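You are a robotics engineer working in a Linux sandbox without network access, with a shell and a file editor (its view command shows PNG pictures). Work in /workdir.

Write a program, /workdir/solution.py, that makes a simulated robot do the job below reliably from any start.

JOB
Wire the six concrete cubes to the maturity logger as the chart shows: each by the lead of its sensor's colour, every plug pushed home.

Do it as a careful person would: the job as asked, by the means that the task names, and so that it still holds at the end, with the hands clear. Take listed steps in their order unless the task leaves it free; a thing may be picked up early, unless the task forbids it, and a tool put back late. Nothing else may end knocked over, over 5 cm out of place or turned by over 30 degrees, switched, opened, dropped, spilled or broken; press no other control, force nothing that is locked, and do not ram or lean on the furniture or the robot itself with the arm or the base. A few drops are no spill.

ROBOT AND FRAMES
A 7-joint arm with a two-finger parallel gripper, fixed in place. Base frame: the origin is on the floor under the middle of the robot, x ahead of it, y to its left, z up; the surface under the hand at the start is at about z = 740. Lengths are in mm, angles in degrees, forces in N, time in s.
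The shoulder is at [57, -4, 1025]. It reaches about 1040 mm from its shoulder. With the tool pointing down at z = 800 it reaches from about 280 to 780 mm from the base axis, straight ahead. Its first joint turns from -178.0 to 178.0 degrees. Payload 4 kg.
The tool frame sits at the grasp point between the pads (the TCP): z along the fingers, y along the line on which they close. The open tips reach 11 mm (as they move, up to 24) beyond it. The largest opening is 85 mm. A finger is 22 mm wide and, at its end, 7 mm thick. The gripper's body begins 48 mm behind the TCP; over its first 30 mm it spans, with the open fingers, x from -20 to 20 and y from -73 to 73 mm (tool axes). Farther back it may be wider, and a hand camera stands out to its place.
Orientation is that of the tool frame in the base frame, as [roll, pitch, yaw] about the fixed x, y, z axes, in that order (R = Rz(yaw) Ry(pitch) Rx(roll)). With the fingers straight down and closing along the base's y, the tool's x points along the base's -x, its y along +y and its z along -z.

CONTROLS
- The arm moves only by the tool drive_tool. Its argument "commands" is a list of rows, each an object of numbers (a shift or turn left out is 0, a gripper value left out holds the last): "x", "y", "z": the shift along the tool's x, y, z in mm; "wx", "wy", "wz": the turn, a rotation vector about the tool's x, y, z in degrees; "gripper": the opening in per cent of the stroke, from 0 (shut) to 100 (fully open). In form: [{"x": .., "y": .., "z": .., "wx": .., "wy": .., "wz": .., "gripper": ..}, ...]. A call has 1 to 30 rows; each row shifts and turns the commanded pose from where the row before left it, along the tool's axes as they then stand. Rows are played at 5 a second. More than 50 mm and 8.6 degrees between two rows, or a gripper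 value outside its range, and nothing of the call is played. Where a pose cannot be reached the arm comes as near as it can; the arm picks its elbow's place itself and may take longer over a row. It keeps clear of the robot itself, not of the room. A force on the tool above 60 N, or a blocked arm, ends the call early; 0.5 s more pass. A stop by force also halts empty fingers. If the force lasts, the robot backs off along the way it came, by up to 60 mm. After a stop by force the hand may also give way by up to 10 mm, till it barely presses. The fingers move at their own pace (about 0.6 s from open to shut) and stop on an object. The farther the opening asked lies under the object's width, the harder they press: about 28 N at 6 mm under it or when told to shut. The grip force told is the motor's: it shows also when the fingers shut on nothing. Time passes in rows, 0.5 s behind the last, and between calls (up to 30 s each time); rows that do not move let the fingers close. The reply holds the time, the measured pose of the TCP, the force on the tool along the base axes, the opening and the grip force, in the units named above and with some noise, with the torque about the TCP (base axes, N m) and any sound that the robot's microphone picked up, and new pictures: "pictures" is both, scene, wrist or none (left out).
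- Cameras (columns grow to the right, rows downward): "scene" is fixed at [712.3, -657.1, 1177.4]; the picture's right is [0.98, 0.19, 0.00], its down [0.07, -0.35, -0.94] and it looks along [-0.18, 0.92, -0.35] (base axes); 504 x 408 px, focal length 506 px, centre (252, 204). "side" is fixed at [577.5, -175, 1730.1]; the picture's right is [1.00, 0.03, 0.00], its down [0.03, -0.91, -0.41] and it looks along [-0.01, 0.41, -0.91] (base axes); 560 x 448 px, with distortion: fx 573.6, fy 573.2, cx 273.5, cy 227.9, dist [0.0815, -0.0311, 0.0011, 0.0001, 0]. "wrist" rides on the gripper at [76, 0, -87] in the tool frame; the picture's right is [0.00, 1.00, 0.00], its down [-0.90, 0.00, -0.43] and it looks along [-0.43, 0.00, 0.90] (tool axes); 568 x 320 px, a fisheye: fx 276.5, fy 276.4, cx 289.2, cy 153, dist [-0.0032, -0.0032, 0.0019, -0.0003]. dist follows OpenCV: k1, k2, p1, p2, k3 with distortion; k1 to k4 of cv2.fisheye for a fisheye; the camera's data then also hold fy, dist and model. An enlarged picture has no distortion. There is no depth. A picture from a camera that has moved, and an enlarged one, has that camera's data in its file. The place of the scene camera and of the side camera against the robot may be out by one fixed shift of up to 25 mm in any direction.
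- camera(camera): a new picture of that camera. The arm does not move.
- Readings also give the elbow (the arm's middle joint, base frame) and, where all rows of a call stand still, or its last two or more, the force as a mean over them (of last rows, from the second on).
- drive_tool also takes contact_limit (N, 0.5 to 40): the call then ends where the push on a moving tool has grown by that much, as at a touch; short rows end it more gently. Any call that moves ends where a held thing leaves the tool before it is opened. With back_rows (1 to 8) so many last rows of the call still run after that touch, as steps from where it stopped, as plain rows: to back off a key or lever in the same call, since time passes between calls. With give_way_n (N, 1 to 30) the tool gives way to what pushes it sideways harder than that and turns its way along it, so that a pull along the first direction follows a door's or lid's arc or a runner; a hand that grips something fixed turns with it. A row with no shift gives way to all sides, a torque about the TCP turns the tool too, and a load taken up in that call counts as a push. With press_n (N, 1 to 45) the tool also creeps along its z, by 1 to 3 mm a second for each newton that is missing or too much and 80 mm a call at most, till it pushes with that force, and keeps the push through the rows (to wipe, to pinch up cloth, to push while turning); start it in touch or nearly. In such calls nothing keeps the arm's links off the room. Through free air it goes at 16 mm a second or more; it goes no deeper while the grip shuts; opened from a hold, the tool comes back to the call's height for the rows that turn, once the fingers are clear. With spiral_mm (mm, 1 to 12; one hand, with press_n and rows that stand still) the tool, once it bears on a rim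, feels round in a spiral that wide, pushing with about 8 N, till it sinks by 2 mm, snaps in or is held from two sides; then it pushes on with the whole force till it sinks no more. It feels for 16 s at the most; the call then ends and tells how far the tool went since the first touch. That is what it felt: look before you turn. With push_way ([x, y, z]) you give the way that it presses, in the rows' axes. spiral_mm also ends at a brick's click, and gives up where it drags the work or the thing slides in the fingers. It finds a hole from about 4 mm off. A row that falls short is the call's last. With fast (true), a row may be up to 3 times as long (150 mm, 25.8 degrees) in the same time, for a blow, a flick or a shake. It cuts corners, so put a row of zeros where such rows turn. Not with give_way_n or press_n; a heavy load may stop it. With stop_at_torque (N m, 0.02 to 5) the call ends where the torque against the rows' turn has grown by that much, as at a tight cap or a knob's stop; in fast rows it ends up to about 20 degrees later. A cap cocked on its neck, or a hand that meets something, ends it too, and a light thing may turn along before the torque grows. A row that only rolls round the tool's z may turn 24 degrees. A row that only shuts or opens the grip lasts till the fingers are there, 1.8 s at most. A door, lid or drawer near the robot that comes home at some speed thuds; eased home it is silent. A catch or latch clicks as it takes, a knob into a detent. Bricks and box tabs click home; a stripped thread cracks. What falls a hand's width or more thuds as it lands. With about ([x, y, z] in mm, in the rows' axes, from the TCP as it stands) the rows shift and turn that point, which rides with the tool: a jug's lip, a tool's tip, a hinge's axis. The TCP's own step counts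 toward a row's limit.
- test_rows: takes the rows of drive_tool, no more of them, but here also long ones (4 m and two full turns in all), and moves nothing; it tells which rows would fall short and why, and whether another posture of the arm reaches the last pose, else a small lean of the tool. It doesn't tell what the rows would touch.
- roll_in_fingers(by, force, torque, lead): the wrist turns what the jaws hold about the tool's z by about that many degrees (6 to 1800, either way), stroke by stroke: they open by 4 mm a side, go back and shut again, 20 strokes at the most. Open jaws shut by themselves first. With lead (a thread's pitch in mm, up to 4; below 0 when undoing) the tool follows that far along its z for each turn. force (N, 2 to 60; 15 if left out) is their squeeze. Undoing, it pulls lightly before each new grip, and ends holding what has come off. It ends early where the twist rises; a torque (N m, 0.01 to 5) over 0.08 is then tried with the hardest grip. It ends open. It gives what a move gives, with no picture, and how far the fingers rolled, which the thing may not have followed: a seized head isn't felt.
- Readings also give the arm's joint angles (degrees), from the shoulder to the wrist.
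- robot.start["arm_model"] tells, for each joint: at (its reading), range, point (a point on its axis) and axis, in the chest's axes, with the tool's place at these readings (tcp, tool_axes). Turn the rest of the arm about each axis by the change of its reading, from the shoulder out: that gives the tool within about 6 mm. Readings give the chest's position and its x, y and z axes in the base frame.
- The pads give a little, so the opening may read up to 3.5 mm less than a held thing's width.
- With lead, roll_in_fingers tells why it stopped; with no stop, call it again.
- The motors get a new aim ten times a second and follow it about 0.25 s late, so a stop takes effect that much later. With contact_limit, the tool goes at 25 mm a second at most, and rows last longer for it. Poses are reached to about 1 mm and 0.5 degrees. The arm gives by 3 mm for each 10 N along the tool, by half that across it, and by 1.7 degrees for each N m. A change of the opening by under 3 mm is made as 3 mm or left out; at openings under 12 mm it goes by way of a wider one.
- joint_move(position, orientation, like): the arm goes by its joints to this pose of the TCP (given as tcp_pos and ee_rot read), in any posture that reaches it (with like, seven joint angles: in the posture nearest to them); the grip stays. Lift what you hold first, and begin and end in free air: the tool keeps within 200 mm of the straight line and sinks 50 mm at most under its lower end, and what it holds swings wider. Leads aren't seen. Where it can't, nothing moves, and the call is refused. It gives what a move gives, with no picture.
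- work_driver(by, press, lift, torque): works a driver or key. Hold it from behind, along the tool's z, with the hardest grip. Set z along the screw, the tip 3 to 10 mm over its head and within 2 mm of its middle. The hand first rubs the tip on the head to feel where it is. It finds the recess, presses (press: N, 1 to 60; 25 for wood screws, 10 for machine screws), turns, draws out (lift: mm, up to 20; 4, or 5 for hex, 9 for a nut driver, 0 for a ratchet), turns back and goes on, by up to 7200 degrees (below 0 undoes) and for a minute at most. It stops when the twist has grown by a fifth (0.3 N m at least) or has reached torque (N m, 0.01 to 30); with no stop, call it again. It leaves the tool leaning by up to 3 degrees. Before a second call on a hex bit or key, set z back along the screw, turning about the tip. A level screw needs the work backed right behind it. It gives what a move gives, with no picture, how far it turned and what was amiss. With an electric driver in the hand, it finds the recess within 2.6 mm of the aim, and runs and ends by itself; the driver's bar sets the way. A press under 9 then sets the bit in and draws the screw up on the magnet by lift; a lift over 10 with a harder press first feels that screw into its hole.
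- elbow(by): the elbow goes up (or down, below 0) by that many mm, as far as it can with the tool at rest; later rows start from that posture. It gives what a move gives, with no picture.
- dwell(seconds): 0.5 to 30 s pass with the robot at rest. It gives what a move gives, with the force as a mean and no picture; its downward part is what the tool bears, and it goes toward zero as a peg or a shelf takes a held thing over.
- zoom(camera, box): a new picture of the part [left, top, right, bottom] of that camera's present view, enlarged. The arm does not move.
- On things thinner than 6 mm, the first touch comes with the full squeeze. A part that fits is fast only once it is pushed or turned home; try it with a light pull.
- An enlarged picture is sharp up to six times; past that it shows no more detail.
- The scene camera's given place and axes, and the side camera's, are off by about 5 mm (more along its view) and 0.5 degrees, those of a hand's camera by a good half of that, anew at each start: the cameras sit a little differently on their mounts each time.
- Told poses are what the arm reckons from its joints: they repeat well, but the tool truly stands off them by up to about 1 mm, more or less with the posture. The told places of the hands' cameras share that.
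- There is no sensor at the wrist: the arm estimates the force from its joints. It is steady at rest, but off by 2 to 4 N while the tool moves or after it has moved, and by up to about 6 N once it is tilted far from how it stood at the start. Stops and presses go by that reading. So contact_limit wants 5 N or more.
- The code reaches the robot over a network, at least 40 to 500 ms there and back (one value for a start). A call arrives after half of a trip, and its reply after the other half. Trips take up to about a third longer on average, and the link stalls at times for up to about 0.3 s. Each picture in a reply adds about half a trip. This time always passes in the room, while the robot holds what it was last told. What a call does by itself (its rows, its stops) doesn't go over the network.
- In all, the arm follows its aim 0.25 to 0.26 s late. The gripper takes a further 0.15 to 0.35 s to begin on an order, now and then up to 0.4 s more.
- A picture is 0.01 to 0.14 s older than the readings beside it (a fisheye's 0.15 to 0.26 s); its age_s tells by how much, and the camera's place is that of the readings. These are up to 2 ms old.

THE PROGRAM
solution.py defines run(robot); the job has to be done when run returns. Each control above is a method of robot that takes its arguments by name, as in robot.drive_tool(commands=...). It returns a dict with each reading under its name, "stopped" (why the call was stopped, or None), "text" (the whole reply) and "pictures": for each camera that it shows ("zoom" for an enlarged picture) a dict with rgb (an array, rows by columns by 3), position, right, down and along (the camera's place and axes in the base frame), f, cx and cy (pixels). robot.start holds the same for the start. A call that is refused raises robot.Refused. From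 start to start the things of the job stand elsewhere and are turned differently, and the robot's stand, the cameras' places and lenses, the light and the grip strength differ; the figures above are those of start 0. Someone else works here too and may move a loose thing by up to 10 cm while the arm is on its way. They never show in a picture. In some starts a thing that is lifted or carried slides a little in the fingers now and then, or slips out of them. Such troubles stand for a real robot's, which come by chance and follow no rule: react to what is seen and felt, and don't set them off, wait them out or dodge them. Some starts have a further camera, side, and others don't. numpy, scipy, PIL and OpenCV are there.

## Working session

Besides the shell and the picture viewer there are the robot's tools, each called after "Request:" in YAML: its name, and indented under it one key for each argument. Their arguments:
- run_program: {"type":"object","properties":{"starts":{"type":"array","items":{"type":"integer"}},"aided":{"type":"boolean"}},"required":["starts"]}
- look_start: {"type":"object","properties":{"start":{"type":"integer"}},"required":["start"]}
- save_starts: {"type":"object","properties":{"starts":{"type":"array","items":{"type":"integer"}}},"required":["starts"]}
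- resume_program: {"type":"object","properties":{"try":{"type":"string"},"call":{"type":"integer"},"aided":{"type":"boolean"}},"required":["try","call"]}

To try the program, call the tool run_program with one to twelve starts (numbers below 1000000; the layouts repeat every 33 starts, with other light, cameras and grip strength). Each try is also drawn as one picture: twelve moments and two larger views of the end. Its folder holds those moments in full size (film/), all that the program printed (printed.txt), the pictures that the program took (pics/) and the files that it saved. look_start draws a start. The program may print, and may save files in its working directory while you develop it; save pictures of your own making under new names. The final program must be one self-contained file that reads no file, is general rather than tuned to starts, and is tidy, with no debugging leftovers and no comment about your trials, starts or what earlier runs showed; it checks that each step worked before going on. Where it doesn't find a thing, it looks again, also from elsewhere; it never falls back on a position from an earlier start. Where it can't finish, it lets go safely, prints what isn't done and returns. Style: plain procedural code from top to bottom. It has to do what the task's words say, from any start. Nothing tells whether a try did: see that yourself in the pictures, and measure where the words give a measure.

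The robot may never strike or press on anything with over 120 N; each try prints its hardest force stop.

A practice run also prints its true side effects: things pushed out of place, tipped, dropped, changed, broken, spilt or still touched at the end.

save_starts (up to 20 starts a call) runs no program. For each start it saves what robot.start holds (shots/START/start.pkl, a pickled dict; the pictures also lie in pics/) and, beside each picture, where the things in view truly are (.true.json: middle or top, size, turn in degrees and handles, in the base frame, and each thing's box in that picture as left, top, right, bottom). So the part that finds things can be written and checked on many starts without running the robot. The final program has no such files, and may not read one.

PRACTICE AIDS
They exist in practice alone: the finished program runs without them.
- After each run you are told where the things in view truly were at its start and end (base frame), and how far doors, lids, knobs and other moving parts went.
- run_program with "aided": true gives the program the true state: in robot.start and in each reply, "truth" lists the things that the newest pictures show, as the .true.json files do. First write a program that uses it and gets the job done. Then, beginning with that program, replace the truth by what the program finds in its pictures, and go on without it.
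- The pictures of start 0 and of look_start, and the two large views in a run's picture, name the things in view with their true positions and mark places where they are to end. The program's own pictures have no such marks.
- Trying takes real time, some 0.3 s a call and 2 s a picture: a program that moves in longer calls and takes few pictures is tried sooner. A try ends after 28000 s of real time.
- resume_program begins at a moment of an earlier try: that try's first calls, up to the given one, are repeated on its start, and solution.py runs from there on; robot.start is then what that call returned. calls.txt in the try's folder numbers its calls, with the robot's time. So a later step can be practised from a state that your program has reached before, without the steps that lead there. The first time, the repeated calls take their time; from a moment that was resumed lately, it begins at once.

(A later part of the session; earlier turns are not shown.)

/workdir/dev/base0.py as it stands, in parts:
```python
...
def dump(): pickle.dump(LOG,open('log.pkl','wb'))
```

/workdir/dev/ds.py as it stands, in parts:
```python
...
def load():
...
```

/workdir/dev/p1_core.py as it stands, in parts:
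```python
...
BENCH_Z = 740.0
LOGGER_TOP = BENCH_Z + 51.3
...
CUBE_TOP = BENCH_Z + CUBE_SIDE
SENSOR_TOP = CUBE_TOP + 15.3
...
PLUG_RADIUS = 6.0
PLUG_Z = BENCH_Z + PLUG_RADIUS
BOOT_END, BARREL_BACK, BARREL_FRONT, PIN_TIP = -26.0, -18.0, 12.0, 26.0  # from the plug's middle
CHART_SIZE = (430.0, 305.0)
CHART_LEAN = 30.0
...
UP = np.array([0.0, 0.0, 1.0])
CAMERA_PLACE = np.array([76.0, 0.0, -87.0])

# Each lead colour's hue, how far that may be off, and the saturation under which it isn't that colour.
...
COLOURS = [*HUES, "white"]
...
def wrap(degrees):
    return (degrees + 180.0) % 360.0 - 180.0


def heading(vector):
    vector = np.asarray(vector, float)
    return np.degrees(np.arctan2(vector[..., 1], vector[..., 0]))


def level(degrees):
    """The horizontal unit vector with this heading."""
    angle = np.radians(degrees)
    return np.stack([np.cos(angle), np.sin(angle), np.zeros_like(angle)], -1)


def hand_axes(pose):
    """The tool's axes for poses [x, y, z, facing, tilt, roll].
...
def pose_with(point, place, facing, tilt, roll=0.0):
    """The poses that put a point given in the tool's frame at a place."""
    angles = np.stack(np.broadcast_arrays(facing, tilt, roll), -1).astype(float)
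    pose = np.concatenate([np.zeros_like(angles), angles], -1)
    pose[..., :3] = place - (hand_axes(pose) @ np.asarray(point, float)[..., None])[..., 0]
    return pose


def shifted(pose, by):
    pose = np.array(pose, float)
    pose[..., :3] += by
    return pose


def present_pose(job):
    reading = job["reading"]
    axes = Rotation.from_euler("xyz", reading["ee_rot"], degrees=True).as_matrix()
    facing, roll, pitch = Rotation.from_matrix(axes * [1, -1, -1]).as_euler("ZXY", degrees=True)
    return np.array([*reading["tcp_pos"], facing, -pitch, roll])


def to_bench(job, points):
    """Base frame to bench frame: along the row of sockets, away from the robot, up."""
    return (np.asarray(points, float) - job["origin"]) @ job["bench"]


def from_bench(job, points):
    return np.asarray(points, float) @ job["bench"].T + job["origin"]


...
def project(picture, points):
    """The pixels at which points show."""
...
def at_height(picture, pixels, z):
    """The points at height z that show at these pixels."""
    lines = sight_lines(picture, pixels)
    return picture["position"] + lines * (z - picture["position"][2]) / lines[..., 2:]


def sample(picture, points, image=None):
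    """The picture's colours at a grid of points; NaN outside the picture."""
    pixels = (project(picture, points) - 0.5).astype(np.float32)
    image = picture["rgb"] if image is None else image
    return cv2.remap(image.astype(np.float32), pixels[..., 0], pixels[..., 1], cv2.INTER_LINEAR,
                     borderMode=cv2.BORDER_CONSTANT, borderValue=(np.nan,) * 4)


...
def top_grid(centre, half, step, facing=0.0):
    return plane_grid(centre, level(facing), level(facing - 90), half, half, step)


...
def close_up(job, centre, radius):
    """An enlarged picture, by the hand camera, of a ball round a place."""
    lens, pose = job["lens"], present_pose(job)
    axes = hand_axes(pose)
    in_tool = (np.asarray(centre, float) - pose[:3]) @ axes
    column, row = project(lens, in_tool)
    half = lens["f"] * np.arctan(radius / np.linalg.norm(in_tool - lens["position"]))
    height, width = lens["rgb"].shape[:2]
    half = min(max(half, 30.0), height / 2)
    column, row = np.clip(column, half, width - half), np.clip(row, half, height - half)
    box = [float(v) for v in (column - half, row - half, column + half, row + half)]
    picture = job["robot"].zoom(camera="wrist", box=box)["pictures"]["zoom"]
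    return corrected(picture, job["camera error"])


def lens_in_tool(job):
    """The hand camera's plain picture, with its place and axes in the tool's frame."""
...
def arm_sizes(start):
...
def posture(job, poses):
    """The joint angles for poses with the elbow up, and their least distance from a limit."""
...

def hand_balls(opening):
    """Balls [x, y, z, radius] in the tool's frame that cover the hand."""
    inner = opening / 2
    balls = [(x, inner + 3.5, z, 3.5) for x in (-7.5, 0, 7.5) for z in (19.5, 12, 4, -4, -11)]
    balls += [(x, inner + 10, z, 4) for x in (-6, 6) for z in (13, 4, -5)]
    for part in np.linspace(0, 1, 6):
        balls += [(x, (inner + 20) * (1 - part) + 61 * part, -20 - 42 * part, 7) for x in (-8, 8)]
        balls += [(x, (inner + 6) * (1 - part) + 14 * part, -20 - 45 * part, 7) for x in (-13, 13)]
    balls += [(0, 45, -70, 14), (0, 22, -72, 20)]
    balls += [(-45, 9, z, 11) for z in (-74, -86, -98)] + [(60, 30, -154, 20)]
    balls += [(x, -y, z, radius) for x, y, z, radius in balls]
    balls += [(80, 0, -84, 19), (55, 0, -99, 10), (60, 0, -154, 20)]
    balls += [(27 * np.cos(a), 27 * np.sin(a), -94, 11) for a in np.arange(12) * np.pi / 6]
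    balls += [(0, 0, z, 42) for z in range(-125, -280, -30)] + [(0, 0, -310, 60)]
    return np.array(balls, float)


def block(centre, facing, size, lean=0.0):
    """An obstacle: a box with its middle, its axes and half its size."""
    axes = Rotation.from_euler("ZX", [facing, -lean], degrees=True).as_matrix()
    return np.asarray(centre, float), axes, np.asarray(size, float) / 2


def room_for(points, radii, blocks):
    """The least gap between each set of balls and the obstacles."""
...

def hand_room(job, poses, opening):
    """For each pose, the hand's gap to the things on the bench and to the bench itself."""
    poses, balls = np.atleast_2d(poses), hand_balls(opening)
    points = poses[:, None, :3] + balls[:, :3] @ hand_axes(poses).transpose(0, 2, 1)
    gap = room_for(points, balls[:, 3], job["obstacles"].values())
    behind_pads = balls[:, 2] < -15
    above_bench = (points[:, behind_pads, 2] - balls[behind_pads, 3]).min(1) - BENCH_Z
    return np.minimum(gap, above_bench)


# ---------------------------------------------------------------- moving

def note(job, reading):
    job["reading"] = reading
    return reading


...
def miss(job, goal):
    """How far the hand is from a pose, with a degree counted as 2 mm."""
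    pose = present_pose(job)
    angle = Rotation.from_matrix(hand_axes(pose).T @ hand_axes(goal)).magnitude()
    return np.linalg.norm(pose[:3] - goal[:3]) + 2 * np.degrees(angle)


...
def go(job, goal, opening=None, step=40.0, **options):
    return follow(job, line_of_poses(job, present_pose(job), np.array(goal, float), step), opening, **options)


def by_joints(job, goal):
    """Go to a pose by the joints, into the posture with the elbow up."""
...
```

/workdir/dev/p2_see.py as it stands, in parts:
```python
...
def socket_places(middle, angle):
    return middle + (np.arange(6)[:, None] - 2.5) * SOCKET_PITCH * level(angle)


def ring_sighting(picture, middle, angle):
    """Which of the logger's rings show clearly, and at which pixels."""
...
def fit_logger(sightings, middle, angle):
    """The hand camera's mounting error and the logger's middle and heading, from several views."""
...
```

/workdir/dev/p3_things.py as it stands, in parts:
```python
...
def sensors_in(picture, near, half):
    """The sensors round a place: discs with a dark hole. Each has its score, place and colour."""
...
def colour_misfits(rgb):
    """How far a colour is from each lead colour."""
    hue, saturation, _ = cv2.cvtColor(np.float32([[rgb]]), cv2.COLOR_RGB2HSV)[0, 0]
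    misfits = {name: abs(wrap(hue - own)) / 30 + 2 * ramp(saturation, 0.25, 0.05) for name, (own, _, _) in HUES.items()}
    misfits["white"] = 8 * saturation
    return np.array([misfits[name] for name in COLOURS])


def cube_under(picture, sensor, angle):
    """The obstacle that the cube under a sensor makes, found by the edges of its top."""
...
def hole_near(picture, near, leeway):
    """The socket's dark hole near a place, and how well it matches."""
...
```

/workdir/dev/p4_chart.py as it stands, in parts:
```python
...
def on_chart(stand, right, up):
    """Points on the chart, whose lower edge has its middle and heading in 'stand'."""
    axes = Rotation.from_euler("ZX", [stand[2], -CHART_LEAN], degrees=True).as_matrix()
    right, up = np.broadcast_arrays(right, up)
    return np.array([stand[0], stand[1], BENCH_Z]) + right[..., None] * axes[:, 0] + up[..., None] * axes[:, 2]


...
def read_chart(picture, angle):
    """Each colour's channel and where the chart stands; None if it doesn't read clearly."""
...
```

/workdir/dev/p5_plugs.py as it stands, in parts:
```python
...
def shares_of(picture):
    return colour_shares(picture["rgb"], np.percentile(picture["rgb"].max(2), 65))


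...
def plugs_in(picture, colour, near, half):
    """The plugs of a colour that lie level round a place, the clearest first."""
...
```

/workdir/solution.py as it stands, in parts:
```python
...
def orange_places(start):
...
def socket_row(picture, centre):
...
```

```bash
cd /workdir; python3 - <<'E'
s=open('/workdir/dev/p1_core.py').read()
s=s.replace('''def present_pose(job):
    reading = job["reading"]
    axes = Rotation.from_euler("xyz", reading["ee_rot"], degrees=True).as_matrix()
    facing, roll, pitch = Rotation.from_matrix(axes * [1, -1, -1]).as_euler("ZXY", degrees=True)
    return np.array([*reading["tcp_pos"], facing, -pitch, roll])
''','''def pose_from(place, axes):
    angles = Rotation.from_matrix(axes * [1, -1, -1]).as_euler("ZXY", degrees=True)
    return np.concatenate([place, angles[..., [0, 2, 1]] * [1, -1, 1]], -1)


def present_pose(job):
    reading = job["reading"]
    return pose_from(reading["tcp_pos"], Rotation.from_euler("xyz", reading["ee_rot"], degrees=True).as_matrix())


def in_base(poses, points):
    """Where points given in the tool's frame are, for each pose."""
    return poses[..., None, :3] + np.asarray(points, float) @ np.swapaxes(hand_axes(poses), -1, -2)


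def combinations(*choices):
    """Every combination of the choices, as one flat array for each."""
    return [values.ravel().astype(float) for values in np.meshgrid(*choices)]
''')
s=s.replace('''def hand_balls(opening):''','''def poses_at(job, joints):
    """The poses that rows of joint angles from posture() give."""
    arm = job["arm"]
    upper = Rotation.from_euler("ZY", joints[:, :2], degrees=True)
    fore = upper * Rotation.from_euler("Y", joints[:, 3:4], degrees=True)
    axes = (fore * Rotation.from_euler("ZYZ", joints[:, 4:] * [-1, 1, -1], degrees=True)).as_matrix() * [-1, -1, 1]
    wrist = arm["shoulder"] + arm["upper"] * upper.apply(UP) + arm["fore"] * fore.apply(UP)
    return pose_from(wrist + arm["hand"] * axes[:, :, 2], axes)


def hand_balls(opening):''')
a=s.index('def hand_room');b=s.index('# ---------------------------------------------------------------- moving')
s=s[:a]+'''def hand_room(job, poses, opening, more=()):
    """For each pose, the hand's gap to the things on the bench and to the bench itself."""
    balls = hand_balls(opening)
    points = in_base(np.atleast_2d(poses), balls[:, :3])
    gap = room_for(points, balls[:, 3], [*job["obstacles"].values(), *more])
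    behind_pads = balls[:, 2] < -15
    above_bench = (points[:, behind_pads, 2] - balls[behind_pads, 3]).min(1) - BENCH_Z
    return np.minimum(gap, above_bench)


def bench_block(job, low, high):
    """An obstacle between two corners given in the bench's frame."""
    return block(from_bench(job, np.add(low, high) / 2), job["angle"], np.subtract(high, low))


'''+s[b:]
s+='''

def raised(job, pose, height):
    """The nearest pose in reach that is like this one, but at least so high."""
    steps = np.array([0, -15, 15, -30, 30, -50, 50, -75, 75, -100, -140, -180])
    outward = level(heading(in_base(pose, [[0, 0, -job["arm"]["hand"]]])[0] - job["arm"]["shoulder"]))
    poses = shifted(np.tile(pose, (len(steps), 1)), UP * max(height - pose[2], 0) + steps[:, None] * outward)
    return poses[np.minimum(posture(job, poses)[1], 2).argmax()]


def route(job, goal, opening, least_height):
    """The poses at which to pass over everything on the way to a goal."""
    best = (-np.inf, None)
    for height in np.arange(least_height, 1150, 25):
        ends = np.array([raised(job, present_pose(job), height), raised(job, goal, height)])
        first, last = posture(job, ends)[0]
        poses = poses_at(job, np.linspace(first, last, 25))
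        room = min(hand_room(job, poses, opening, job["cables"]).min(), poses[:, 2].min() - least_height + 45)
        if room > best[0]:
            best = (room, ends)
        if room > 25:
            break
    return best[1]


def travel(job, goal, least_height=830.0):
    """Go up, over and down to a pose; True if the hand got there."""
    above_start, above_goal = route(job, goal, job["reading"]["gripper_width"], least_height)
    if miss(job, above_start) > 5 and not go(job, above_start):
        return False
    if not by_joints(job, above_goal):
        return False
    return miss(job, goal) < 3 or go(job, goal)


def set_fingers(job, opening):
    rows = [{"gripper": float(opening / 0.85)}, {"x": 0.0}, {"x": 0.0}]
    return note(job, job["robot"].drive_tool(commands=rows))["gripper_width"]


def look_at(job, target, distance, radius, slope=0.0, facing=None):
    """A picture of a place from about this distance and slope off the vertical."""
    facing = heading(target - job["arm"]["shoulder"]) if facing is None else facing
    turn, lean, farther = combinations(np.arange(-90, 91, 15), np.arange(-30, 46, 5), [0, 40, 80, 140])
    aim = CAMERA_PLACE + (distance + farther)[:, None] * [-np.sin(np.radians(18)), 0, np.cos(np.radians(18))]
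    poses = pose_with(aim, target, facing + turn, slope + lean + 18)
    cost = np.abs(lean) + 0.1 * np.abs(turn) + 0.15 * farther + 20 * np.maximum(6 - posture(job, poses)[1], 0)
    cost += 5 * np.maximum(30 - hand_room(job, poses, 85, job["cables"]), 0)
    if miss(job, poses[cost.argmin()]) > 5:
        travel(job, poses[cost.argmin()])
    if job["reading"]["gripper_width"] < 80:
        set_fingers(job, 85)
    return close_up(job, target, radius)
'''
s=s.replace('''    picture = job["robot"].zoom(camera="wrist", box=box)["pictures"]["zoom"]
''','''    job["robot"].dwell(seconds=0.5)
    picture = job["robot"].zoom(camera="wrist", box=box)["pictures"]["zoom"]
    keep(job, picture)  # DEV
''')
s=s.replace('''    lens, pose = job["lens"], present_pose(job)
    axes = hand_axes(pose)
    in_tool''','''    note(job, job["robot"].dwell(seconds=0.5))
    lens, pose = job["lens"], present_pose(job)
    axes = hand_axes(pose)
    in_tool''').replace('''    job["robot"].dwell(seconds=0.5)
    picture''','''    picture''')
open('/workdir/dev/p1_core.py','w').write(s)
E
cat > dev/p6_survey.py <<'E'


# ---------------------------------------------------------------- the survey

def find_logger(job):
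    """Find the logger, set the bench's frame by it and measure the hand camera's mounting error."""
    around = [520 * level(way) + UP * LOGGER_TOP for way in (0.0, 35.0, -35.0, 70.0, -70.0)]
    for place in orange_places(job["robot"].start["pictures"].values())[:3] + around:
        place = place + 50 * level(heading(place))
        score, middle, angle = socket_row(look_at(job, place, 380, 300), place, 260, np.arange(0, 180, 1.5))
        if score > 0.7:
            break
    else:
        return False
    if level(angle + 90) @ (middle - job["arm"]["shoulder"]) < 0:
        angle += 180
    place_logger(job, middle, angle)
    bearing = heading(middle - job["arm"]["shoulder"])
    views = ((0, 0, 330), (-100, 0, 230), (-50, -20, 240), (0, 35, 260), (50, -20, 240), (100, 0, 230))
    sightings = [ring_sighting(look_at(job, middle, distance, 110, slope, bearing + turn), middle, angle)
                 for turn, slope, distance in views]
    job["camera error"], middle, angle = fit_logger(sightings, middle, angle)
    place_logger(job, middle, angle)
    log(job, "logger", score, middle, angle, job["camera error"], [len(s[1]) for s in sightings], to_bench(job, job["arm"]["shoulder"]))  # DEV
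    return True


def place_logger(job, middle, angle):
    job.update(origin=middle * [1, 1, 0], angle=angle, bench=np.c_[level(angle), level(angle + 90), UP])
    job["obstacles"].update(logger=bench_block(job, [-106, -50, BENCH_Z], [106, 50, LOGGER_TOP]),
                            feet=bench_block(job, [-12, -70, BENCH_Z], [12, 70, BENCH_Z + 7]),
                            wall=bench_block(job, [-900, -900, 0], [-610, 900, 2000]))
    job["cables"] = [bench_block(job, [-520, -60, BENCH_Z], [520, 70, SENSOR_TOP + 20])]


def place_cube(job, colour, picture, sensor):
    job["sensors"][colour] = hole_near(picture, sensor, 4)[0]
    job["obstacles"][colour, "cube"] = cube_under(picture, job["sensors"][colour], job["angle"])
    job["obstacles"][colour, "sensor"] = block(job["sensors"][colour] - 8 * UP, job["angle"], [34, 34, 16])


def find_cubes(job):
    """Find the six sensors, tell their colours apart and note where their cubes stand."""
    seen = []
    for along, away, slope in ((-300, 10, 0), (300, 10, 0), (-220, 30, 20), (220, 30, 20), (-420, 60, 10), (420, 60, 10)):
        place = from_bench(job, [along, away, SENSOR_TOP])
        picture = look_at(job, place, 320, 220, slope, job["angle"] + 90)
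        for sensor in sensors_in(picture, place, 240):
            if sensor["score"] > 0.55 and hole_near(picture, sensor["place"], 4)[1] > 0.8:
                if all(np.linalg.norm(sensor["place"] - other["place"]) > 50 for other in seen):
                    seen.append(dict(sensor, picture=picture))
        if len(seen) >= 6:
            seen = sorted(seen, key=lambda sensor: -sensor["score"])[:6]
            for sensor, colour in zip(*linear_sum_assignment([colour_misfits(sensor["rgb"]) for sensor in seen])):
                place_cube(job, COLOURS[colour], seen[sensor]["picture"], seen[sensor]["place"])
            log(job, "cubes", {c: to_bench(job, p)[:2].round().tolist() for c, p in job["sensors"].items()})  # DEV
            return True
    return False


def find_chart(job):
    """Read the chart and note where it stands."""
    for along, distance, slope in ((0, 440, 55), (-120, 400, 60), (120, 400, 60), (0, 550, 50), (0, 360, 65)):
        place = from_bench(job, [along, 410, BENCH_Z + 130])
        found = read_chart(look_at(job, place, distance, 280, slope, job["angle"] + 90), job["angle"])
        if found:
            job["channels"], stand = found
            centre = on_chart(stand, 0.0, CHART_SIZE[1] / 2)
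            job["obstacles"]["chart"] = block(centre + 40 * level(stand[2] + 90) - 23 * UP, stand[2],
                                              [CHART_SIZE[0] + 10, 100, CHART_SIZE[1] + 10], CHART_LEAN)
            log(job, "chart", job["channels"], to_bench(job, [*stand[:2], 0]))  # DEV
            return True
    return False
E
cat > dev/p7_pick.py <<'E'


# ---------------------------------------------------------------- taking a plug

def clutter_map(picture, centre, half, own=None):
    """A map of where leads lie on the bench, leaving out one plug's own outline."""
    grid = top_grid(np.array([*centre[:2], BENCH_Z + 3]), half, 1.0)
    shares = {name: sample(picture, grid, share) for name, share in shares_of(picture).items()}
    unseen = np.isnan(shares.pop("black"))
    disc = cv2.getStructuringElement(cv2.MORPH_ELLIPSE, (17, 17))
    shares["white"] = cv2.morphologyEx(np.nan_to_num(shares["white"]), cv2.MORPH_TOPHAT, disc)
    taken = np.nan_to_num(np.max(list(shares.values()), 0)) > 0.5
    taken = cv2.morphologyEx(taken.astype(np.uint8), cv2.MORPH_OPEN, np.ones((2, 2))) > 0
    if own is not None:
        shown = at_height(picture, project(picture, own["place"]), BENCH_Z + 3)
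        along, across = np.moveaxis((grid - shown) @ level(np.array([own["heading"], own["heading"] + 90])).T, -1, 0)
        taken &= (np.abs(along) > 30) | (np.abs(across) > PLUG_RADIUS + 2)
    gaps = cv2.distanceTransform((~taken & ~unseen).astype(np.uint8), cv2.DIST_L2, 5)
    return {"corner": grid[0, 0], "gaps": gaps}


def gaps_at(clutter, points):
    """How far points are from the nearest lead."""
    index = np.round((points[..., :2] - clutter["corner"][:2]) * [1, -1]).astype(int)
    inside = ((index >= 0) & (index < len(clutter["gaps"]))).all(-1)
    index = np.clip(index, 0, len(clutter["gaps"]) - 1)
    return clutter["gaps"][index[..., 1], index[..., 0]] * inside


def pad_corners(opening):
    return np.array([(x, y, PAD_END) for x in (-PAD_HALF, PAD_HALF) for y in (-opening / 2 - 6, opening / 2 + 6)])


def grasp_poses(place, facing, tilt, roll, opening):
    """Poses with the pads' lower ends round a place and just touching the bench."""
    facing, tilt, roll = np.broadcast_arrays(facing, tilt, roll)
    pinch = np.stack([-8 * np.clip(tilt / 25, -1, 1), 0 * tilt, 0 * tilt + PAD_END - 4], -1)
    poses = pose_with(pinch, place, facing, tilt, roll)
    poses[..., 2] += BENCH_Z - in_base(poses, pad_corners(opening))[..., 2].min(-1)
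    return poses


def crowding(clutter, poses, opening):
    """The share of the fingers' way down and inwards that runs over a lead."""
    along, across = combinations(np.arange(-10, 11, 4), np.arange(7, opening / 2 + 8, 2.5))
    ways = level(poses[:, 3:4] + [0, 90])
    middles = in_base(poses, pad_corners(0))
    weights = np.exp(-(middles[..., 2:] - middles[..., 2:].min(1, keepdims=True)) / 8)
    middles = (middles * weights).sum(1) / weights.sum(1)
    points = middles[:, None] + np.c_[np.r_[along, along], np.r_[across, -across]] @ ways
    return (gaps_at(clutter, points) < 1).mean(1)


def reachable(job, poses, spare):
    """Which poses the arm can take and also come down to from above."""
    return (posture(job, poses)[1] > spare) & (posture(job, shifted(poses, UP * HOVER))[1] > spare / 2)


def plugging_grasp(job, plug, clutter):
    """The grasp from behind in which a plug can be pushed home, if there is reach and room for it."""
    turn, behind = combinations([0, -8, 8, -16, 16], [9, 7.5, 11])
    poses = grasp_poses(plug["place"] - behind[:, None] * level(plug["heading"]), plug["heading"] + turn, PICK_TILT, 0, OPENING)
    crowd, room = crowding(clutter, poses, OPENING), hand_room(job, poses, OPENING)
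    good = reachable(job, poses, 3) & (room > 4) & (crowd < 0.04)
    cost = np.abs(turn) + 2 * np.abs(behind - 9) + 300 * crowd + np.maximum(12 - room, 0)
    if not good.any():
        return None
    return {"pose": poses[good][cost[good].argmin()], "opening": OPENING, "plugging": True, "cost": cost[good].min()}


def fetching_grasp(job, plug, clutter):
    """Any grasp in which a plug can be moved to a better place."""
    best = None
    for opening, turns in ((OPENING, [0, -10, 10]), (32, [-20, 20, -30, 30]), (40, [-40, 40])):
        turn, about, tilt, roll, behind = combinations(turns, [0, 180], np.arange(-30, 56, 10), np.arange(-21, 22, 7), [9, 3, -4])
        poses = grasp_poses(plug["place"] - behind[:, None] * level(plug["heading"]),
                            plug["heading"] + turn + about, tilt, roll, opening)
        cost = 50 + 0.02 * turn ** 2 + 0.12 * roll ** 2 + 0.1 * np.abs(tilt - 15) + 0.3 * np.abs(behind - 3)
        good = reachable(job, poses, 3)
        poses, cost = poses[good], cost[good]
        if good.any():
            room = hand_room(job, poses, opening)
            cost += 150 * crowding(clutter, poses, opening) + 2 * np.maximum(12 - room, 0) + 1000 * (room < 3)
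            if cost.min() < (best["cost"] if best else 1000):
                best = {"pose": poses[cost.argmin()], "opening": opening, "plugging": False, "cost": cost.min()}
    return best


def grasp_for(job, plug, picture, fetch_only):
    clutter = clutter_map(picture, plug["place"], 50, plug)
    return (not fetch_only and plugging_grasp(job, plug, clutter)) or fetching_grasp(job, plug, clutter)


def hidden(job, picture, place):
    """Whether something that stands on the bench is between the camera and a place."""
    line = np.linspace(place, picture["position"], 80)
    return room_for(line, 0.0, job["obstacles"].values()) < 0


def loose_plugs(job, picture, colour, near, half):
    plugs = plugs_in(picture, colour, np.array([*near[:2], PLUG_Z]), half)
    return [plug for plug in plugs if plug["score"] > 0.55 and not hidden(job, picture, plug["place"])]


def find_plugs(job, colour):
    """Loose plugs of a colour and the picture that shows them, looking from one place after another."""
    for along, away, distance in SEARCH_VIEWS:
        place = from_bench(job, [along, away, PLUG_Z])
        picture = look_at(job, place, distance, 0.62 * distance)
        if (along, away, distance) == SEARCH_VIEWS[0]:
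            job["clutter"] = clutter_map(picture, place, 260)
        plugs = loose_plugs(job, picture, colour, place, 0.7 * distance)
        if plugs:
            return plugs, picture
    return [], None


def come_over(job, plug, grasp, fetch_only):
    """Bring the open fingers over a plug and look again from there, till the grasp stands."""
    for _ in range(4):
        if not travel(job, shifted(grasp["pose"], UP * HOVER)):
            break
        if job["reading"]["gripper_width"] < 55:
            set_fingers(job, 60)
        picture = close_up(job, plug["place"], 65)
        plugs = loose_plugs(job, picture, plug["colour"], plug["place"], 60)
        log(job, " near", [(round(p["score"], 2), (p["place"] - plug["place"]).round(1)[:2].tolist(), round(wrap(p["heading"] - plug["heading"]))) for p in plugs])  # DEV
        if not plugs:
            break
        plug = min(plugs, key=lambda other: np.linalg.norm(other["place"] - plug["place"]))
        grasp = grasp_for(job, plug, picture, fetch_only)
        if not grasp:
            break
        if miss(job, shifted(grasp["pose"], UP * HOVER)) < 70:
            return plug, grasp
    return None, None


def take(job, plug, grasp):
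    """Lower the fingers round a plug and shut them. Gives the plug's middle and pin in the tool's frame."""
    pose = grasp["pose"]
    go(job, shifted(pose, UP * HOVER), grasp["opening"])
    if go(job, shifted(pose, UP * 16), step=20):
        go(job, shifted(pose, UP * -3), step=2.5, contact_limit=6)
    height = present_pose(job)[2] - pose[2]
    width = None
    if height < (2.0 if grasp["plugging"] else 5.0):
        go(job, shifted(pose, UP * (min(height, 1.5) + 1.2 if height < 2 else height + 0.5)))
        width = set_fingers(job, 0)
    log(job, " take", grasp["plugging"], "touch", height, "width", width, "rest", present_pose(job) - pose)  # DEV
    if width is None or not 9 < width < (13.5 if grasp["plugging"] else 25):
        let_go(job, grasp["opening"], UP * HOVER)
        return None
    now = present_pose(job)
    axes = hand_axes(now)
    middle, pin = (plug["place"] - now[:3]) @ axes, level(plug["heading"]) @ axes
    pin = np.cross([0, 1, 0], UP @ axes) * np.sign(np.cross([0, 1, 0], UP @ axes) @ pin)
    return {"colour": plug["colour"], "middle": middle * [1, 0, 1], "pin": pin / np.linalg.norm(pin), "pose": now}


def let_go(job, opening, away):
    set_fingers(job, opening)
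    go(job, shifted(present_pose(job), away), step=15)


def holding(job):
    return job["reading"]["gripper_width"] > 8


def free_spot(job, held, anchor):
    """The pose in which to lay a held plug down so that it can be taken from behind."""
    taken = held["pose"]
    place, way = in_base(taken, [held["middle"]])[0], heading(hand_axes(taken) @ held["pin"])
    along, away, turn = combinations(np.arange(-260, 261, 20), np.arange(90, 291, 20), np.arange(-180, 180, 15))
    spots = from_bench(job, np.c_[along, away, 0 * turn + PLUG_Z])
    poses = pose_with(held["middle"], spots, taken[3] + turn, taken[4], taken[5])
    poses[:, 2] = taken[2]
    cost = 0.08 * np.linalg.norm(spots - place, axis=1) + 0.2 * np.abs(turn)
    gaps = gaps_at(job["clutter"], spots[:, None] + np.array([-25, -9, 5, 22])[:, None] * level(way + turn)[:, None])
    cost += 3 * np.maximum([15, 32, 25, 15] - gaps, 0).sum(1)
    if anchor is not None:
        cost += np.maximum(np.linalg.norm(spots - anchor, axis=1) - 350, 0)
    later = [grasp_poses(spots - 9 * level(way + turn), way + turn + off, PICK_TILT, 0, OPENING) for off in (0, -12, 12)]
    good = reachable(job, poses, 3) & reachable(job, later[0], 8)
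    cost += sum(20 * ~reachable(job, grasps, 5) for grasps in later)
    good = np.nonzero(good)[0]
    good = good[np.argsort(cost[good])[:1200]]
    if not len(good):
        return taken
    cost = cost[good] + 20 * np.maximum(15 - hand_room(job, poses[good], 32), 0)
    cost += sum(weight * np.maximum(15 - hand_room(job, grasps[good], OPENING), 0) for weight, grasps in zip((10, 1, 1), later))
    log(job, " spot", to_bench(job, spots[good[cost.argmin()]]), "turn", turn[good[cost.argmin()]], "cost", cost.min())  # DEV
    return poses[good[cost.argmin()]]


def lay_down(job, held, anchor):
    """Carry a held plug to a free spot and leave it there."""
    pose = free_spot(job, held, anchor)
    if travel(job, shifted(pose, UP * 15), 815) and holding(job):
        go(job, shifted(pose, UP * 0.5), step=4, contact_limit=8)
    log(job, " laid", present_pose(job) - pose, job["reading"]["gripper_width"])  # DEV
    let_go(job, 28, UP * HOVER)
E
cat > dev/p8_plug.py <<'E'


# ---------------------------------------------------------------- plugging in

def socket_place(job, colour, end):
    if end == "sensor":
        return job["sensors"][colour]
    return socket_places(from_bench(job, [0, 0, LOGGER_TOP]), job["angle"])[job["channels"][colour] - 1]


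def plugging_pose(job, held, hole):
    """The pose with the held plug's tip at a hole and its pin upright, from the side with the most room."""
    tilt = -np.degrees(np.arctan2(held["pin"][0], held["pin"][2]))
    facing = job["angle"] + np.arange(-180, 180, 5.0)
    poses = pose_with(held["middle"] + PIN_TIP * held["pin"], hole, facing, tilt)
    path = [shifted(poses, UP * height) for height in (-PIN_TIP + BARREL_FRONT - 4, 40, 90)]
    spare = np.min([posture(job, step)[1] for step in path], 0)
    room = hand_room(job, path[0], OPENING)
    cost = 0.15 * np.abs(wrap(facing - job["angle"] + 90)) + 0.05 * np.abs(wrap(facing - held["pose"][3]))
    cost += 2 * np.maximum(15 - spare, 0) + 4 * np.maximum(12 - room, 0) + 1000 * ((spare < 2) | (room < -1))
    log(job, " facing", wrap(facing[cost.argmin()] - job["angle"]), "spare", spare[cost.argmin()], "room", room[cost.argmin()])  # DEV
    return poses[cost.argmin()]


def push_home(job, held, end):
    """Carry a held plug to its socket and push it in; True if it clicked."""
    colour = held["colour"]
    hole = socket_place(job, colour, end)
    pose = plugging_pose(job, held, hole)
    go(job, shifted(present_pose(job), UP * 40), step=15)
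    close_up(job, in_base(present_pose(job), [held["middle"]])[0], 40)  # DEV
    if not (travel(job, shifted(pose, UP * 30), 900) and holding(job)):
        return False
    picture = close_up(job, hole + 30 * UP, 50)
    seen, match = hole_near(picture, hole, 6)
    log(job, " hole", match, (seen - hole) @ level(np.array([pose[3], pose[3] + 90])).T, "width", job["reading"]["gripper_width"], "pose err", present_pose(job) - shifted(pose, UP * 30))  # DEV
    if match > 0.75:
        pose = shifted(pose, seen - hole)
    go(job, shifted(pose, UP * 6), step=12)
    close_up(job, hole + 15 * UP, 40)  # DEV
    go(job, shifted(pose, UP * -20), step=2.5, contact_limit=8)
    depth = pose[2] - present_pose(job)[2]
    log(job, " touch depth", depth, job["reading"]["wrist_force"], job["reading"].get("heard"))  # DEV
    close_up(job, hole + 15 * UP, 40)  # DEV
    down = (-UP @ hand_axes(present_pose(job))).tolist()
    search = {"spiral_mm": 5} if depth < 4 else {}
    reading = note(job, job["robot"].drive_tool(commands=[{"x": 0.0}] * 8, press_n=30, push_way=down, **search))
    log(job, " press", reading.get("heard"), reading["stopped"], present_pose(job) - pose, reading["wrist_force"], reading["gripper_width"])  # DEV
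    close_up(job, hole + 15 * UP, 40)  # DEV
    if "snap" not in str(reading.get("heard")):
        go(job, shifted(pose, UP * 40), step=10)
        return False
    let_go(job, 22, -45 * hand_axes(pose)[:, 2])
    job["plugged"].add((colour, end))
    job["obstacles"][colour, end, "plug"] = block(seen + 25 * UP, job["angle"], [12, 12, 50])
    job["cables"].append(block(seen + 40 * UP, job["angle"], [80, 80, 80]))
    return True


def connect(job, colour, end):
    """Put a loose plug of a colour into the logger or the sensor, trying again where a step fails."""
    other = "sensor" if end == "logger" else "logger"
    anchor = socket_place(job, colour, other) if (colour, other) in job["plugged"] else None
    fetch_only = False
    for _ in range(8):
        plugs, picture = find_plugs(job, colour)
        choices = [(plug, grasp_for(job, plug, picture, fetch_only)) for plug in plugs]
        log(job, colour, end, [(round(p["score"], 2), to_bench(job, p["place"])[:2].round().tolist(), round(wrap(p["heading"] - job["angle"])), g and (round(g["cost"]), np.round(wrap(g["pose"][3:] - [p["heading"], 0, 0])).tolist())) for p, g in choices])  # DEV
        choices = [choice for choice in choices if choice[1]]
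        if not choices:
            return False
        plug, grasp = come_over(job, *min(choices, key=lambda choice: choice[1]["cost"]), fetch_only)
        if not plug:
            continue
        held = take(job, plug, grasp)
        fetch_only = grasp["plugging"] and not held
        if held and grasp["plugging"] and push_home(job, held, end):
            return True
        if held and holding(job):
            lay_down(job, held, anchor)
    return False


def run(robot):
    job = {"robot": robot, "reading": robot.start, "arm": arm_sizes(robot.start), "camera error": np.zeros(6),
           "obstacles": {}, "cables": [], "sensors": {}, "plugged": set()}
    job["lens"] = lens_in_tool(job)
    for step, thing in ((find_logger, "logger"), (find_cubes, "six cubes"), (find_chart, "chart")):
        if not step(job):
            print(f"Nothing is wired: the {thing} could not be made out.")
            return
    spans = {colour: np.linalg.norm(socket_place(job, colour, "sensor") - job["origin"]) for colour in COLOURS}
    for colour in sorted(COLOURS, key=spans.get):
        for end in ("logger", "sensor"):
            if not connect(job, colour, end):
                print(f"Not done: the {colour} lead is not in its {end}.")
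                break
    for along in (-300, 0, 300):  # DEV
        look_at(job, from_bench(job, [along, 40, CUBE_TOP]), 340, 200, 20)  # DEV
    print("plugged", len(job["plugged"]), "t", job["reading"]["t"])  # DEV
E
cat > dev/p9_dev.py <<'E'


def log(job, *items):
    def short(v):
        if isinstance(v, (float, np.floating)): return '%.2f' % v
        if isinstance(v, np.ndarray): return str(np.round(v, 1).tolist())
        return str(v).replace('np.float64', '').replace('np.float32', '')
    with open('log.txt', 'a') as f:
        print('%.0f #%d' % (job['reading']['t'], job.get('n', 0)), *map(short, items), file=f)


def keep(job, picture):
    import pickle
    job['n'] = job.get('n', 0) + 1
    meta = {k: v for k, v in picture.items() if k != 'rgb'}
    state = {k: v for k, v in job.items() if k not in ('robot', 'reading', 'lens', 'clutter')}
    with open('meta.pkl', 'ab') as f:
        pickle.dump((job['n'], meta, present_pose(job), state), f)
E
python3 - <<'E'
s=open('/workdir/dev/p1_core.py').read()
s=s.replace('''CAMERA_PLACE = np.array([76.0, 0.0, -87.0])
''','''
# The hand, in mm and degrees.
CAMERA_PLACE = np.array([76.0, 0.0, -87.0])
PAD_HALF, PAD_END = 11.0, 23.1
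OPENING = 24.0
PICK_TILT = 50.0
HOVER = 55.0

# Views in which to look for plugs: along the row, away from the robot, and the camera's distance.
SEARCH_VIEWS = [(0, 175, 380), (-180, 200, 330), (180, 200, 330), (0, 260, 300), (0, 100, 280),
                (-350, 160, 330), (350, 160, 330)]
''')
open('/workdir/dev/p1_core.py','w').write(s)
E
cat > dev/build.sh <<'E'
#!/bin/bash
cd /workdir
if [ "$1" = final ]; then cat dev/p[1-8]_*.py | grep -v '# DEV$' > solution.py; else cat dev/p[1-9]_*.py > solution.py; fi
python3 -c "import ast;ast.parse(open('solution.py').read())"; wc -l solution.py
E
chmod +x dev/build.sh; dev/build.sh; python3 - <<'E'
import pickle
s=pickle.load(open('/workdir/shots/0/start.pkl','rb'));print([k for k in s])
exec(open('/workdir/solution.py').read())
job={'arm':arm_sizes(s),'reading':s}
P=np.array([[500,100,800,30,50,10.],[400,-300,900,-100,-40,0]])
j,sp=posture(job,P);print(j,sp,poses_at(job,j))
E
```

```text
1106 solution.py
['stopped', 'text', 't', 'tcp_pos', 'ee_rot', 'wrist_force', 'wrist_torque', 'gripper_width', 'gripper_force', 'joint angles', 'elbow', 'chest position', 'chest axes', 'pictures', 'arm_model']
[[ -10.86624143   48.23343217   -0.          142.26792173 -136.31626069
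    57.98472562  176.3959512 ]
 [ -58.36454657   48.55900991   -0.           73.35184888  -25.28129312
    90.16483296  -34.33170377]] [-1.3959512  26.83516704] [[ 5.00000000e+02  1.00000000e+02  8.00000000e+02  3.00000000e+01
   5.00000000e+01  1.00000000e+01]
 [ 4.00000000e+02 -3.00000000e+02  9.00000000e+02 -1.00000000e+02
  -4.00000000e+01  2.54444375e-14]]
```

Request:
run_program:
  starts: [0,2,6,13]

```text
start 0: the program ran to its end; ended at 2198 s after 991 calls; force stops 2, the hardest at 72 N; side effects: none; picture: runs/008_start0/film.png
truly, at the start (base frame, mm): green probe lead middle [534.0, 343.0, 742.0]; green probe plug middle [645.0, 212.0, 746.0], turned -145.0 degrees; green probe plug middle [675.0, 233.0, 746.0], turned 36.0 degrees; red probe lead middle [881.0, -22.0, 744.0]; red probe plug middle [808.0, 141.0, 746.0], turned -159.0 degrees; red probe plug middle [843.0, 148.0, 746.0], turned -158.0 degrees; white probe lead middle [430.0, 326.0, 742.0]; white probe plug middle [539.0, 185.0, 746.0], turned -126.0 degrees; white probe plug middle [560.0, 214.0, 746.0], turned 54.0 degrees; blue probe lead middle [835.0, -22.0, 743.0]; blue probe plug middle [672.0, 47.0, 746.0], turned -118.0 degrees; blue probe plug middle [690.0, 78.0, 746.0], turned -119.0 degrees; yellow probe lead middle [558.0, 504.0, 742.0]; yellow probe plug middle [597.0, 331.0, 746.0], turned 19.0 degrees; yellow probe plug middle [631.0, 342.0, 746.0], turned 19.0 degrees; purple probe lead middle [762.0, -6.0, 744.0]
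truly, at the end (base frame, mm): green probe lead middle [582.0, 183.0, 757.0]; green probe plug middle [535.0, 59.0, 804.0], turned -158.0 degrees; green probe plug middle [604.0, 163.0, 747.0], turned -57.0 degrees; red probe lead middle [684.0, 86.0, 765.0]; red probe plug middle [838.0, 162.0, 746.0], turned 119.0 degrees; red probe plug middle [842.0, 146.0, 746.0], turned 115.0 degrees; white probe lead middle [665.0, 164.0, 754.0]; white probe plug middle [748.0, 292.0, 749.0], turned -29.0 degrees; white probe plug middle [508.0, 116.0, 798.0], turned 174.0 degrees; blue probe lead middle [606.0, 54.0, 821.0]; blue probe plug middle [669.0, -54.0, 868.0], turned 71.0 degrees; blue probe plug middle [488.0, 106.0, 804.0], turned 87.0 degrees; yellow probe lead middle [736.0, -73.0, 829.0]; yellow probe plug middle [737.0, -170.0, 868.0], turned -168.0 degrees; yellow probe plug middle [582.0, 13.0, 804.0], turned -150.0 degrees; purple probe lead middle [690.0, 165.0, 755.0]
Not done: the white lead is not in its logger.
Not done: the red lead is not in its logger.
Not done: the green lead is not in its sensor.
Not done: the purple lead is not in its logger.
plugged 5 t 2197.7

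start 2: the program ran to its end; ended at 1859 s after 953 calls; force stops 1, the hardest at 60 N; side effects: none; picture: runs/008_start2/film.png
truly, at the start (base frame, mm): green probe lead middle [565.0, 45.0, 742.0]; green probe plug middle [545.0, -137.0, 746.0], turned -176.0 degrees; green probe plug middle [574.0, -122.0, 746.0], turned -180.0 degrees; red probe lead middle [583.0, -412.0, 742.0]; red probe plug middle [645.0, -245.0, 746.0], turned -27.0 degrees; red probe plug middle [675.0, -262.0, 746.0], turned 145.0 degrees; white probe lead middle [501.0, -50.0, 742.0]; white probe plug middle [512.0, -226.0, 746.0], turned -171.0 degrees; white probe plug middle [547.0, -221.0, 746.0], turned 9.0 degrees; blue probe lead middle [452.0, -476.0, 742.0]; blue probe plug middle [454.0, -299.0, 746.0], turned 173.0 degrees; blue probe plug middle [489.0, -303.0, 746.0], turned 173.0 degrees; yellow probe lead middle [587.0, 27.0, 744.0]; yellow probe plug middle [622.0, -147.0, 746.0], turned -171.0 degrees; yellow probe plug middle [651.0, -136.0, 746.0], turned -160.0 degrees; purple probe lead middle [526.0, -526.0, 743.0]
truly, at the end (base frame, mm): green probe lead middle [359.0, 9.0, 872.0]; green probe plug middle [378.0, 229.0, 868.0], turned -122.0 degrees; green probe plug middle [370.0, -236.0, 804.0], turned 50.0 degrees; red probe lead middle [446.0, -69.0, 817.0]; red probe plug middle [370.0, -138.0, 804.0], turned 164.0 degrees; red probe plug middle [394.0, 99.0, 868.0], turned -115.0 degrees; white probe lead middle [305.0, -99.0, 801.0]; white probe plug middle [370.0, -269.0, 804.0], turned 177.0 degrees; white probe plug middle [375.0, -37.0, 868.0], turned -90.0 degrees; blue probe lead middle [400.0, -281.0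, 819.0]; blue probe plug middle [354.0, -413.0, 868.0], turned -66.0 degrees; blue probe plug middle [370.0, -170.0, 804.0], turned 55.0 degrees; yellow probe lead middle [436.0, -420.0, 805.0]; yellow probe plug middle [370.0, -302.0, 804.0], turned 156.0 degrees; yellow probe plug middle [352.0, -534.0, 868.0], turned -112.0 degrees; purple probe lead middle [583.0, -157.0, 751.0]
Not done: the purple lead is not in its logger.
plugged 10 t 1859.1

start 6: the program ran to its end; ended at 2223 s after 985 calls; force stops 1, the hardest at 61 N; side effects: none; picture: runs/008_start6/film.png
truly, at the start (base frame, mm): green probe lead middle [375.0, 465.0, 743.0]; green probe plug middle [495.0, 335.0, 746.0], turned 53.0 degrees; green probe plug middle [516.0, 365.0, 746.0], turned 61.0 degrees; red probe lead middle [770.0, 155.0, 744.0]; red probe plug middle [608.0, 226.0, 746.0], turned 38.0 degrees; red probe plug middle [636.0, 248.0, 746.0], turned 38.0 degrees; white probe lead middle [405.0, 375.0, 742.0]; white probe plug middle [515.0, 257.0, 746.0], turned -158.0 degrees; white probe plug middle [548.0, 270.0, 746.0], turned 22.0 degrees; blue probe lead middle [763.0, -38.0, 742.0]; blue probe plug middle [634.0, 81.0, 746.0], turned -163.0 degrees; blue probe plug middle [667.0, 91.0, 746.0], turned 19.0 degrees; yellow probe lead middle [452.0, 418.0, 743.0]; yellow probe plug middle [584.0, 305.0, 746.0], turned -122.0 degrees; yellow probe plug middle [609.0, 332.0, 746.0], turned -124.0 degrees; purple probe lead middle [786.0, 51.0, 742.0]
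truly, at the end (base frame, mm): green probe lead middle [560.0, 188.0, 775.0]; green probe plug middle [500.0, 95.0, 805.0], turned 81.0 degrees; green probe plug middle [582.0, 425.0, 746.0], turned 125.0 degrees; red probe lead middle [410.0, 257.0, 821.0]; red probe plug middle [271.0, 334.0, 868.0], turned -20.0 degrees; red probe plug middle [429.0, 165.0, 804.0], turned 104.0 degrees; white probe lead middle [384.0, 183.0, 819.0]; white probe plug middle [523.0, 71.0, 804.0], turned -150.0 degrees; white probe plug middle [363.0, 235.0, 868.0], turned -62.0 degrees; blue probe lead middle [557.0, 235.0, 743.0]; blue probe plug middle [625.0, 73.0, 746.0], turned 131.0 degrees; blue probe plug middle [498.0, 299.0, 750.0], turned 133.0 degrees; yellow probe lead middle [659.0, 62.0, 806.0]; yellow probe plug middle [728.0, -93.0, 870.0], turned 157.0 degrees; yellow probe plug middle [546.0, 48.0, 804.0], turned -158.0 degrees; purple probe lead middle [553.0, 211.0, 776.0]
Not done: the blue lead is not in its logger.
Not done: the green lead is not in its sensor.
Not done: the purple lead is not in its sensor.
plugged 8 t 2222.2

start 13: the program ran to its end; ended at 1909 s after 913 calls; force stops 0; side effects: none; picture: runs/008_start13/film.png
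truly, at the start (base frame, mm): green probe lead middle [554.0, -39.0, 743.0]; green probe plug middle [526.0, -214.0, 746.0], turned 179.0 degrees; green probe plug middle [561.0, -215.0, 746.0], turned 179.0 degrees; red probe lead middle [532.0, -476.0, 744.0]; red probe plug middle [574.0, -301.0, 746.0], turned 165.0 degrees; red probe plug middle [603.0, -319.0, 746.0], turned 167.0 degrees; white probe lead middle [432.0, -57.0, 742.0]; white probe plug middle [452.0, -234.0, 746.0], turned -149.0 degrees; white probe plug middle [482.0, -216.0, 746.0], turned 31.0 degrees; blue probe lead middle [433.0, -518.0, 742.0]; blue probe plug middle [421.0, -342.0, 746.0], turned 178.0 degrees; blue probe plug middle [456.0, -343.0, 746.0], turned 178.0 degrees; yellow probe lead middle [564.0, 106.0, 743.0]; yellow probe plug middle [549.0, -65.0, 746.0], turned -13.0 degrees; yellow probe plug middle [580.0, -73.0, 746.0], turned -162.0 degrees; purple probe lead middle [498.0, -483.0, 742.0]
truly, at the end (base frame, mm): green probe lead middle [319.0, -26.0, 885.0]; green probe plug middle [320.0, -236.0, 804.0], turned 157.0 degrees; green probe plug middle [329.0, 228.0, 868.0], turned -151.0 degrees; red probe lead middle [402.0, -67.0, 811.0]; red probe plug middle [320.0, -138.0, 804.0], turned 162.0 degrees; red probe plug middle [353.0, 93.0, 868.0], turned -122.0 degrees; white probe lead middle [373.0, -207.0, 821.0]; white probe plug middle [320.0, -270.0, 804.0], turned 174.0 degrees; white probe plug middle [334.0, -34.0, 868.0], turned 117.0 degrees; blue probe lead middle [436.0, -270.0, 779.0]; blue probe plug middle [382.0, -335.0, 746.0], turned 24.0 degrees; yellow probe lead middle [365.0, -332.0, 833.0]; yellow probe plug middle [320.0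, -302.0, 804.0], turned -97.0 degrees; yellow probe plug middle [330.0, -536.0, 868.0], turned -152.0 degrees; purple probe lead middle [370.0, -351.0, 812.0]; purple probe plug middle [500.0, -306.0, 746.0], turned -11.0 degrees
Not done: the blue lead is not in its sensor.
Not done: the purple lead is not in its sensor.
plugged 10 t 1909.0
```

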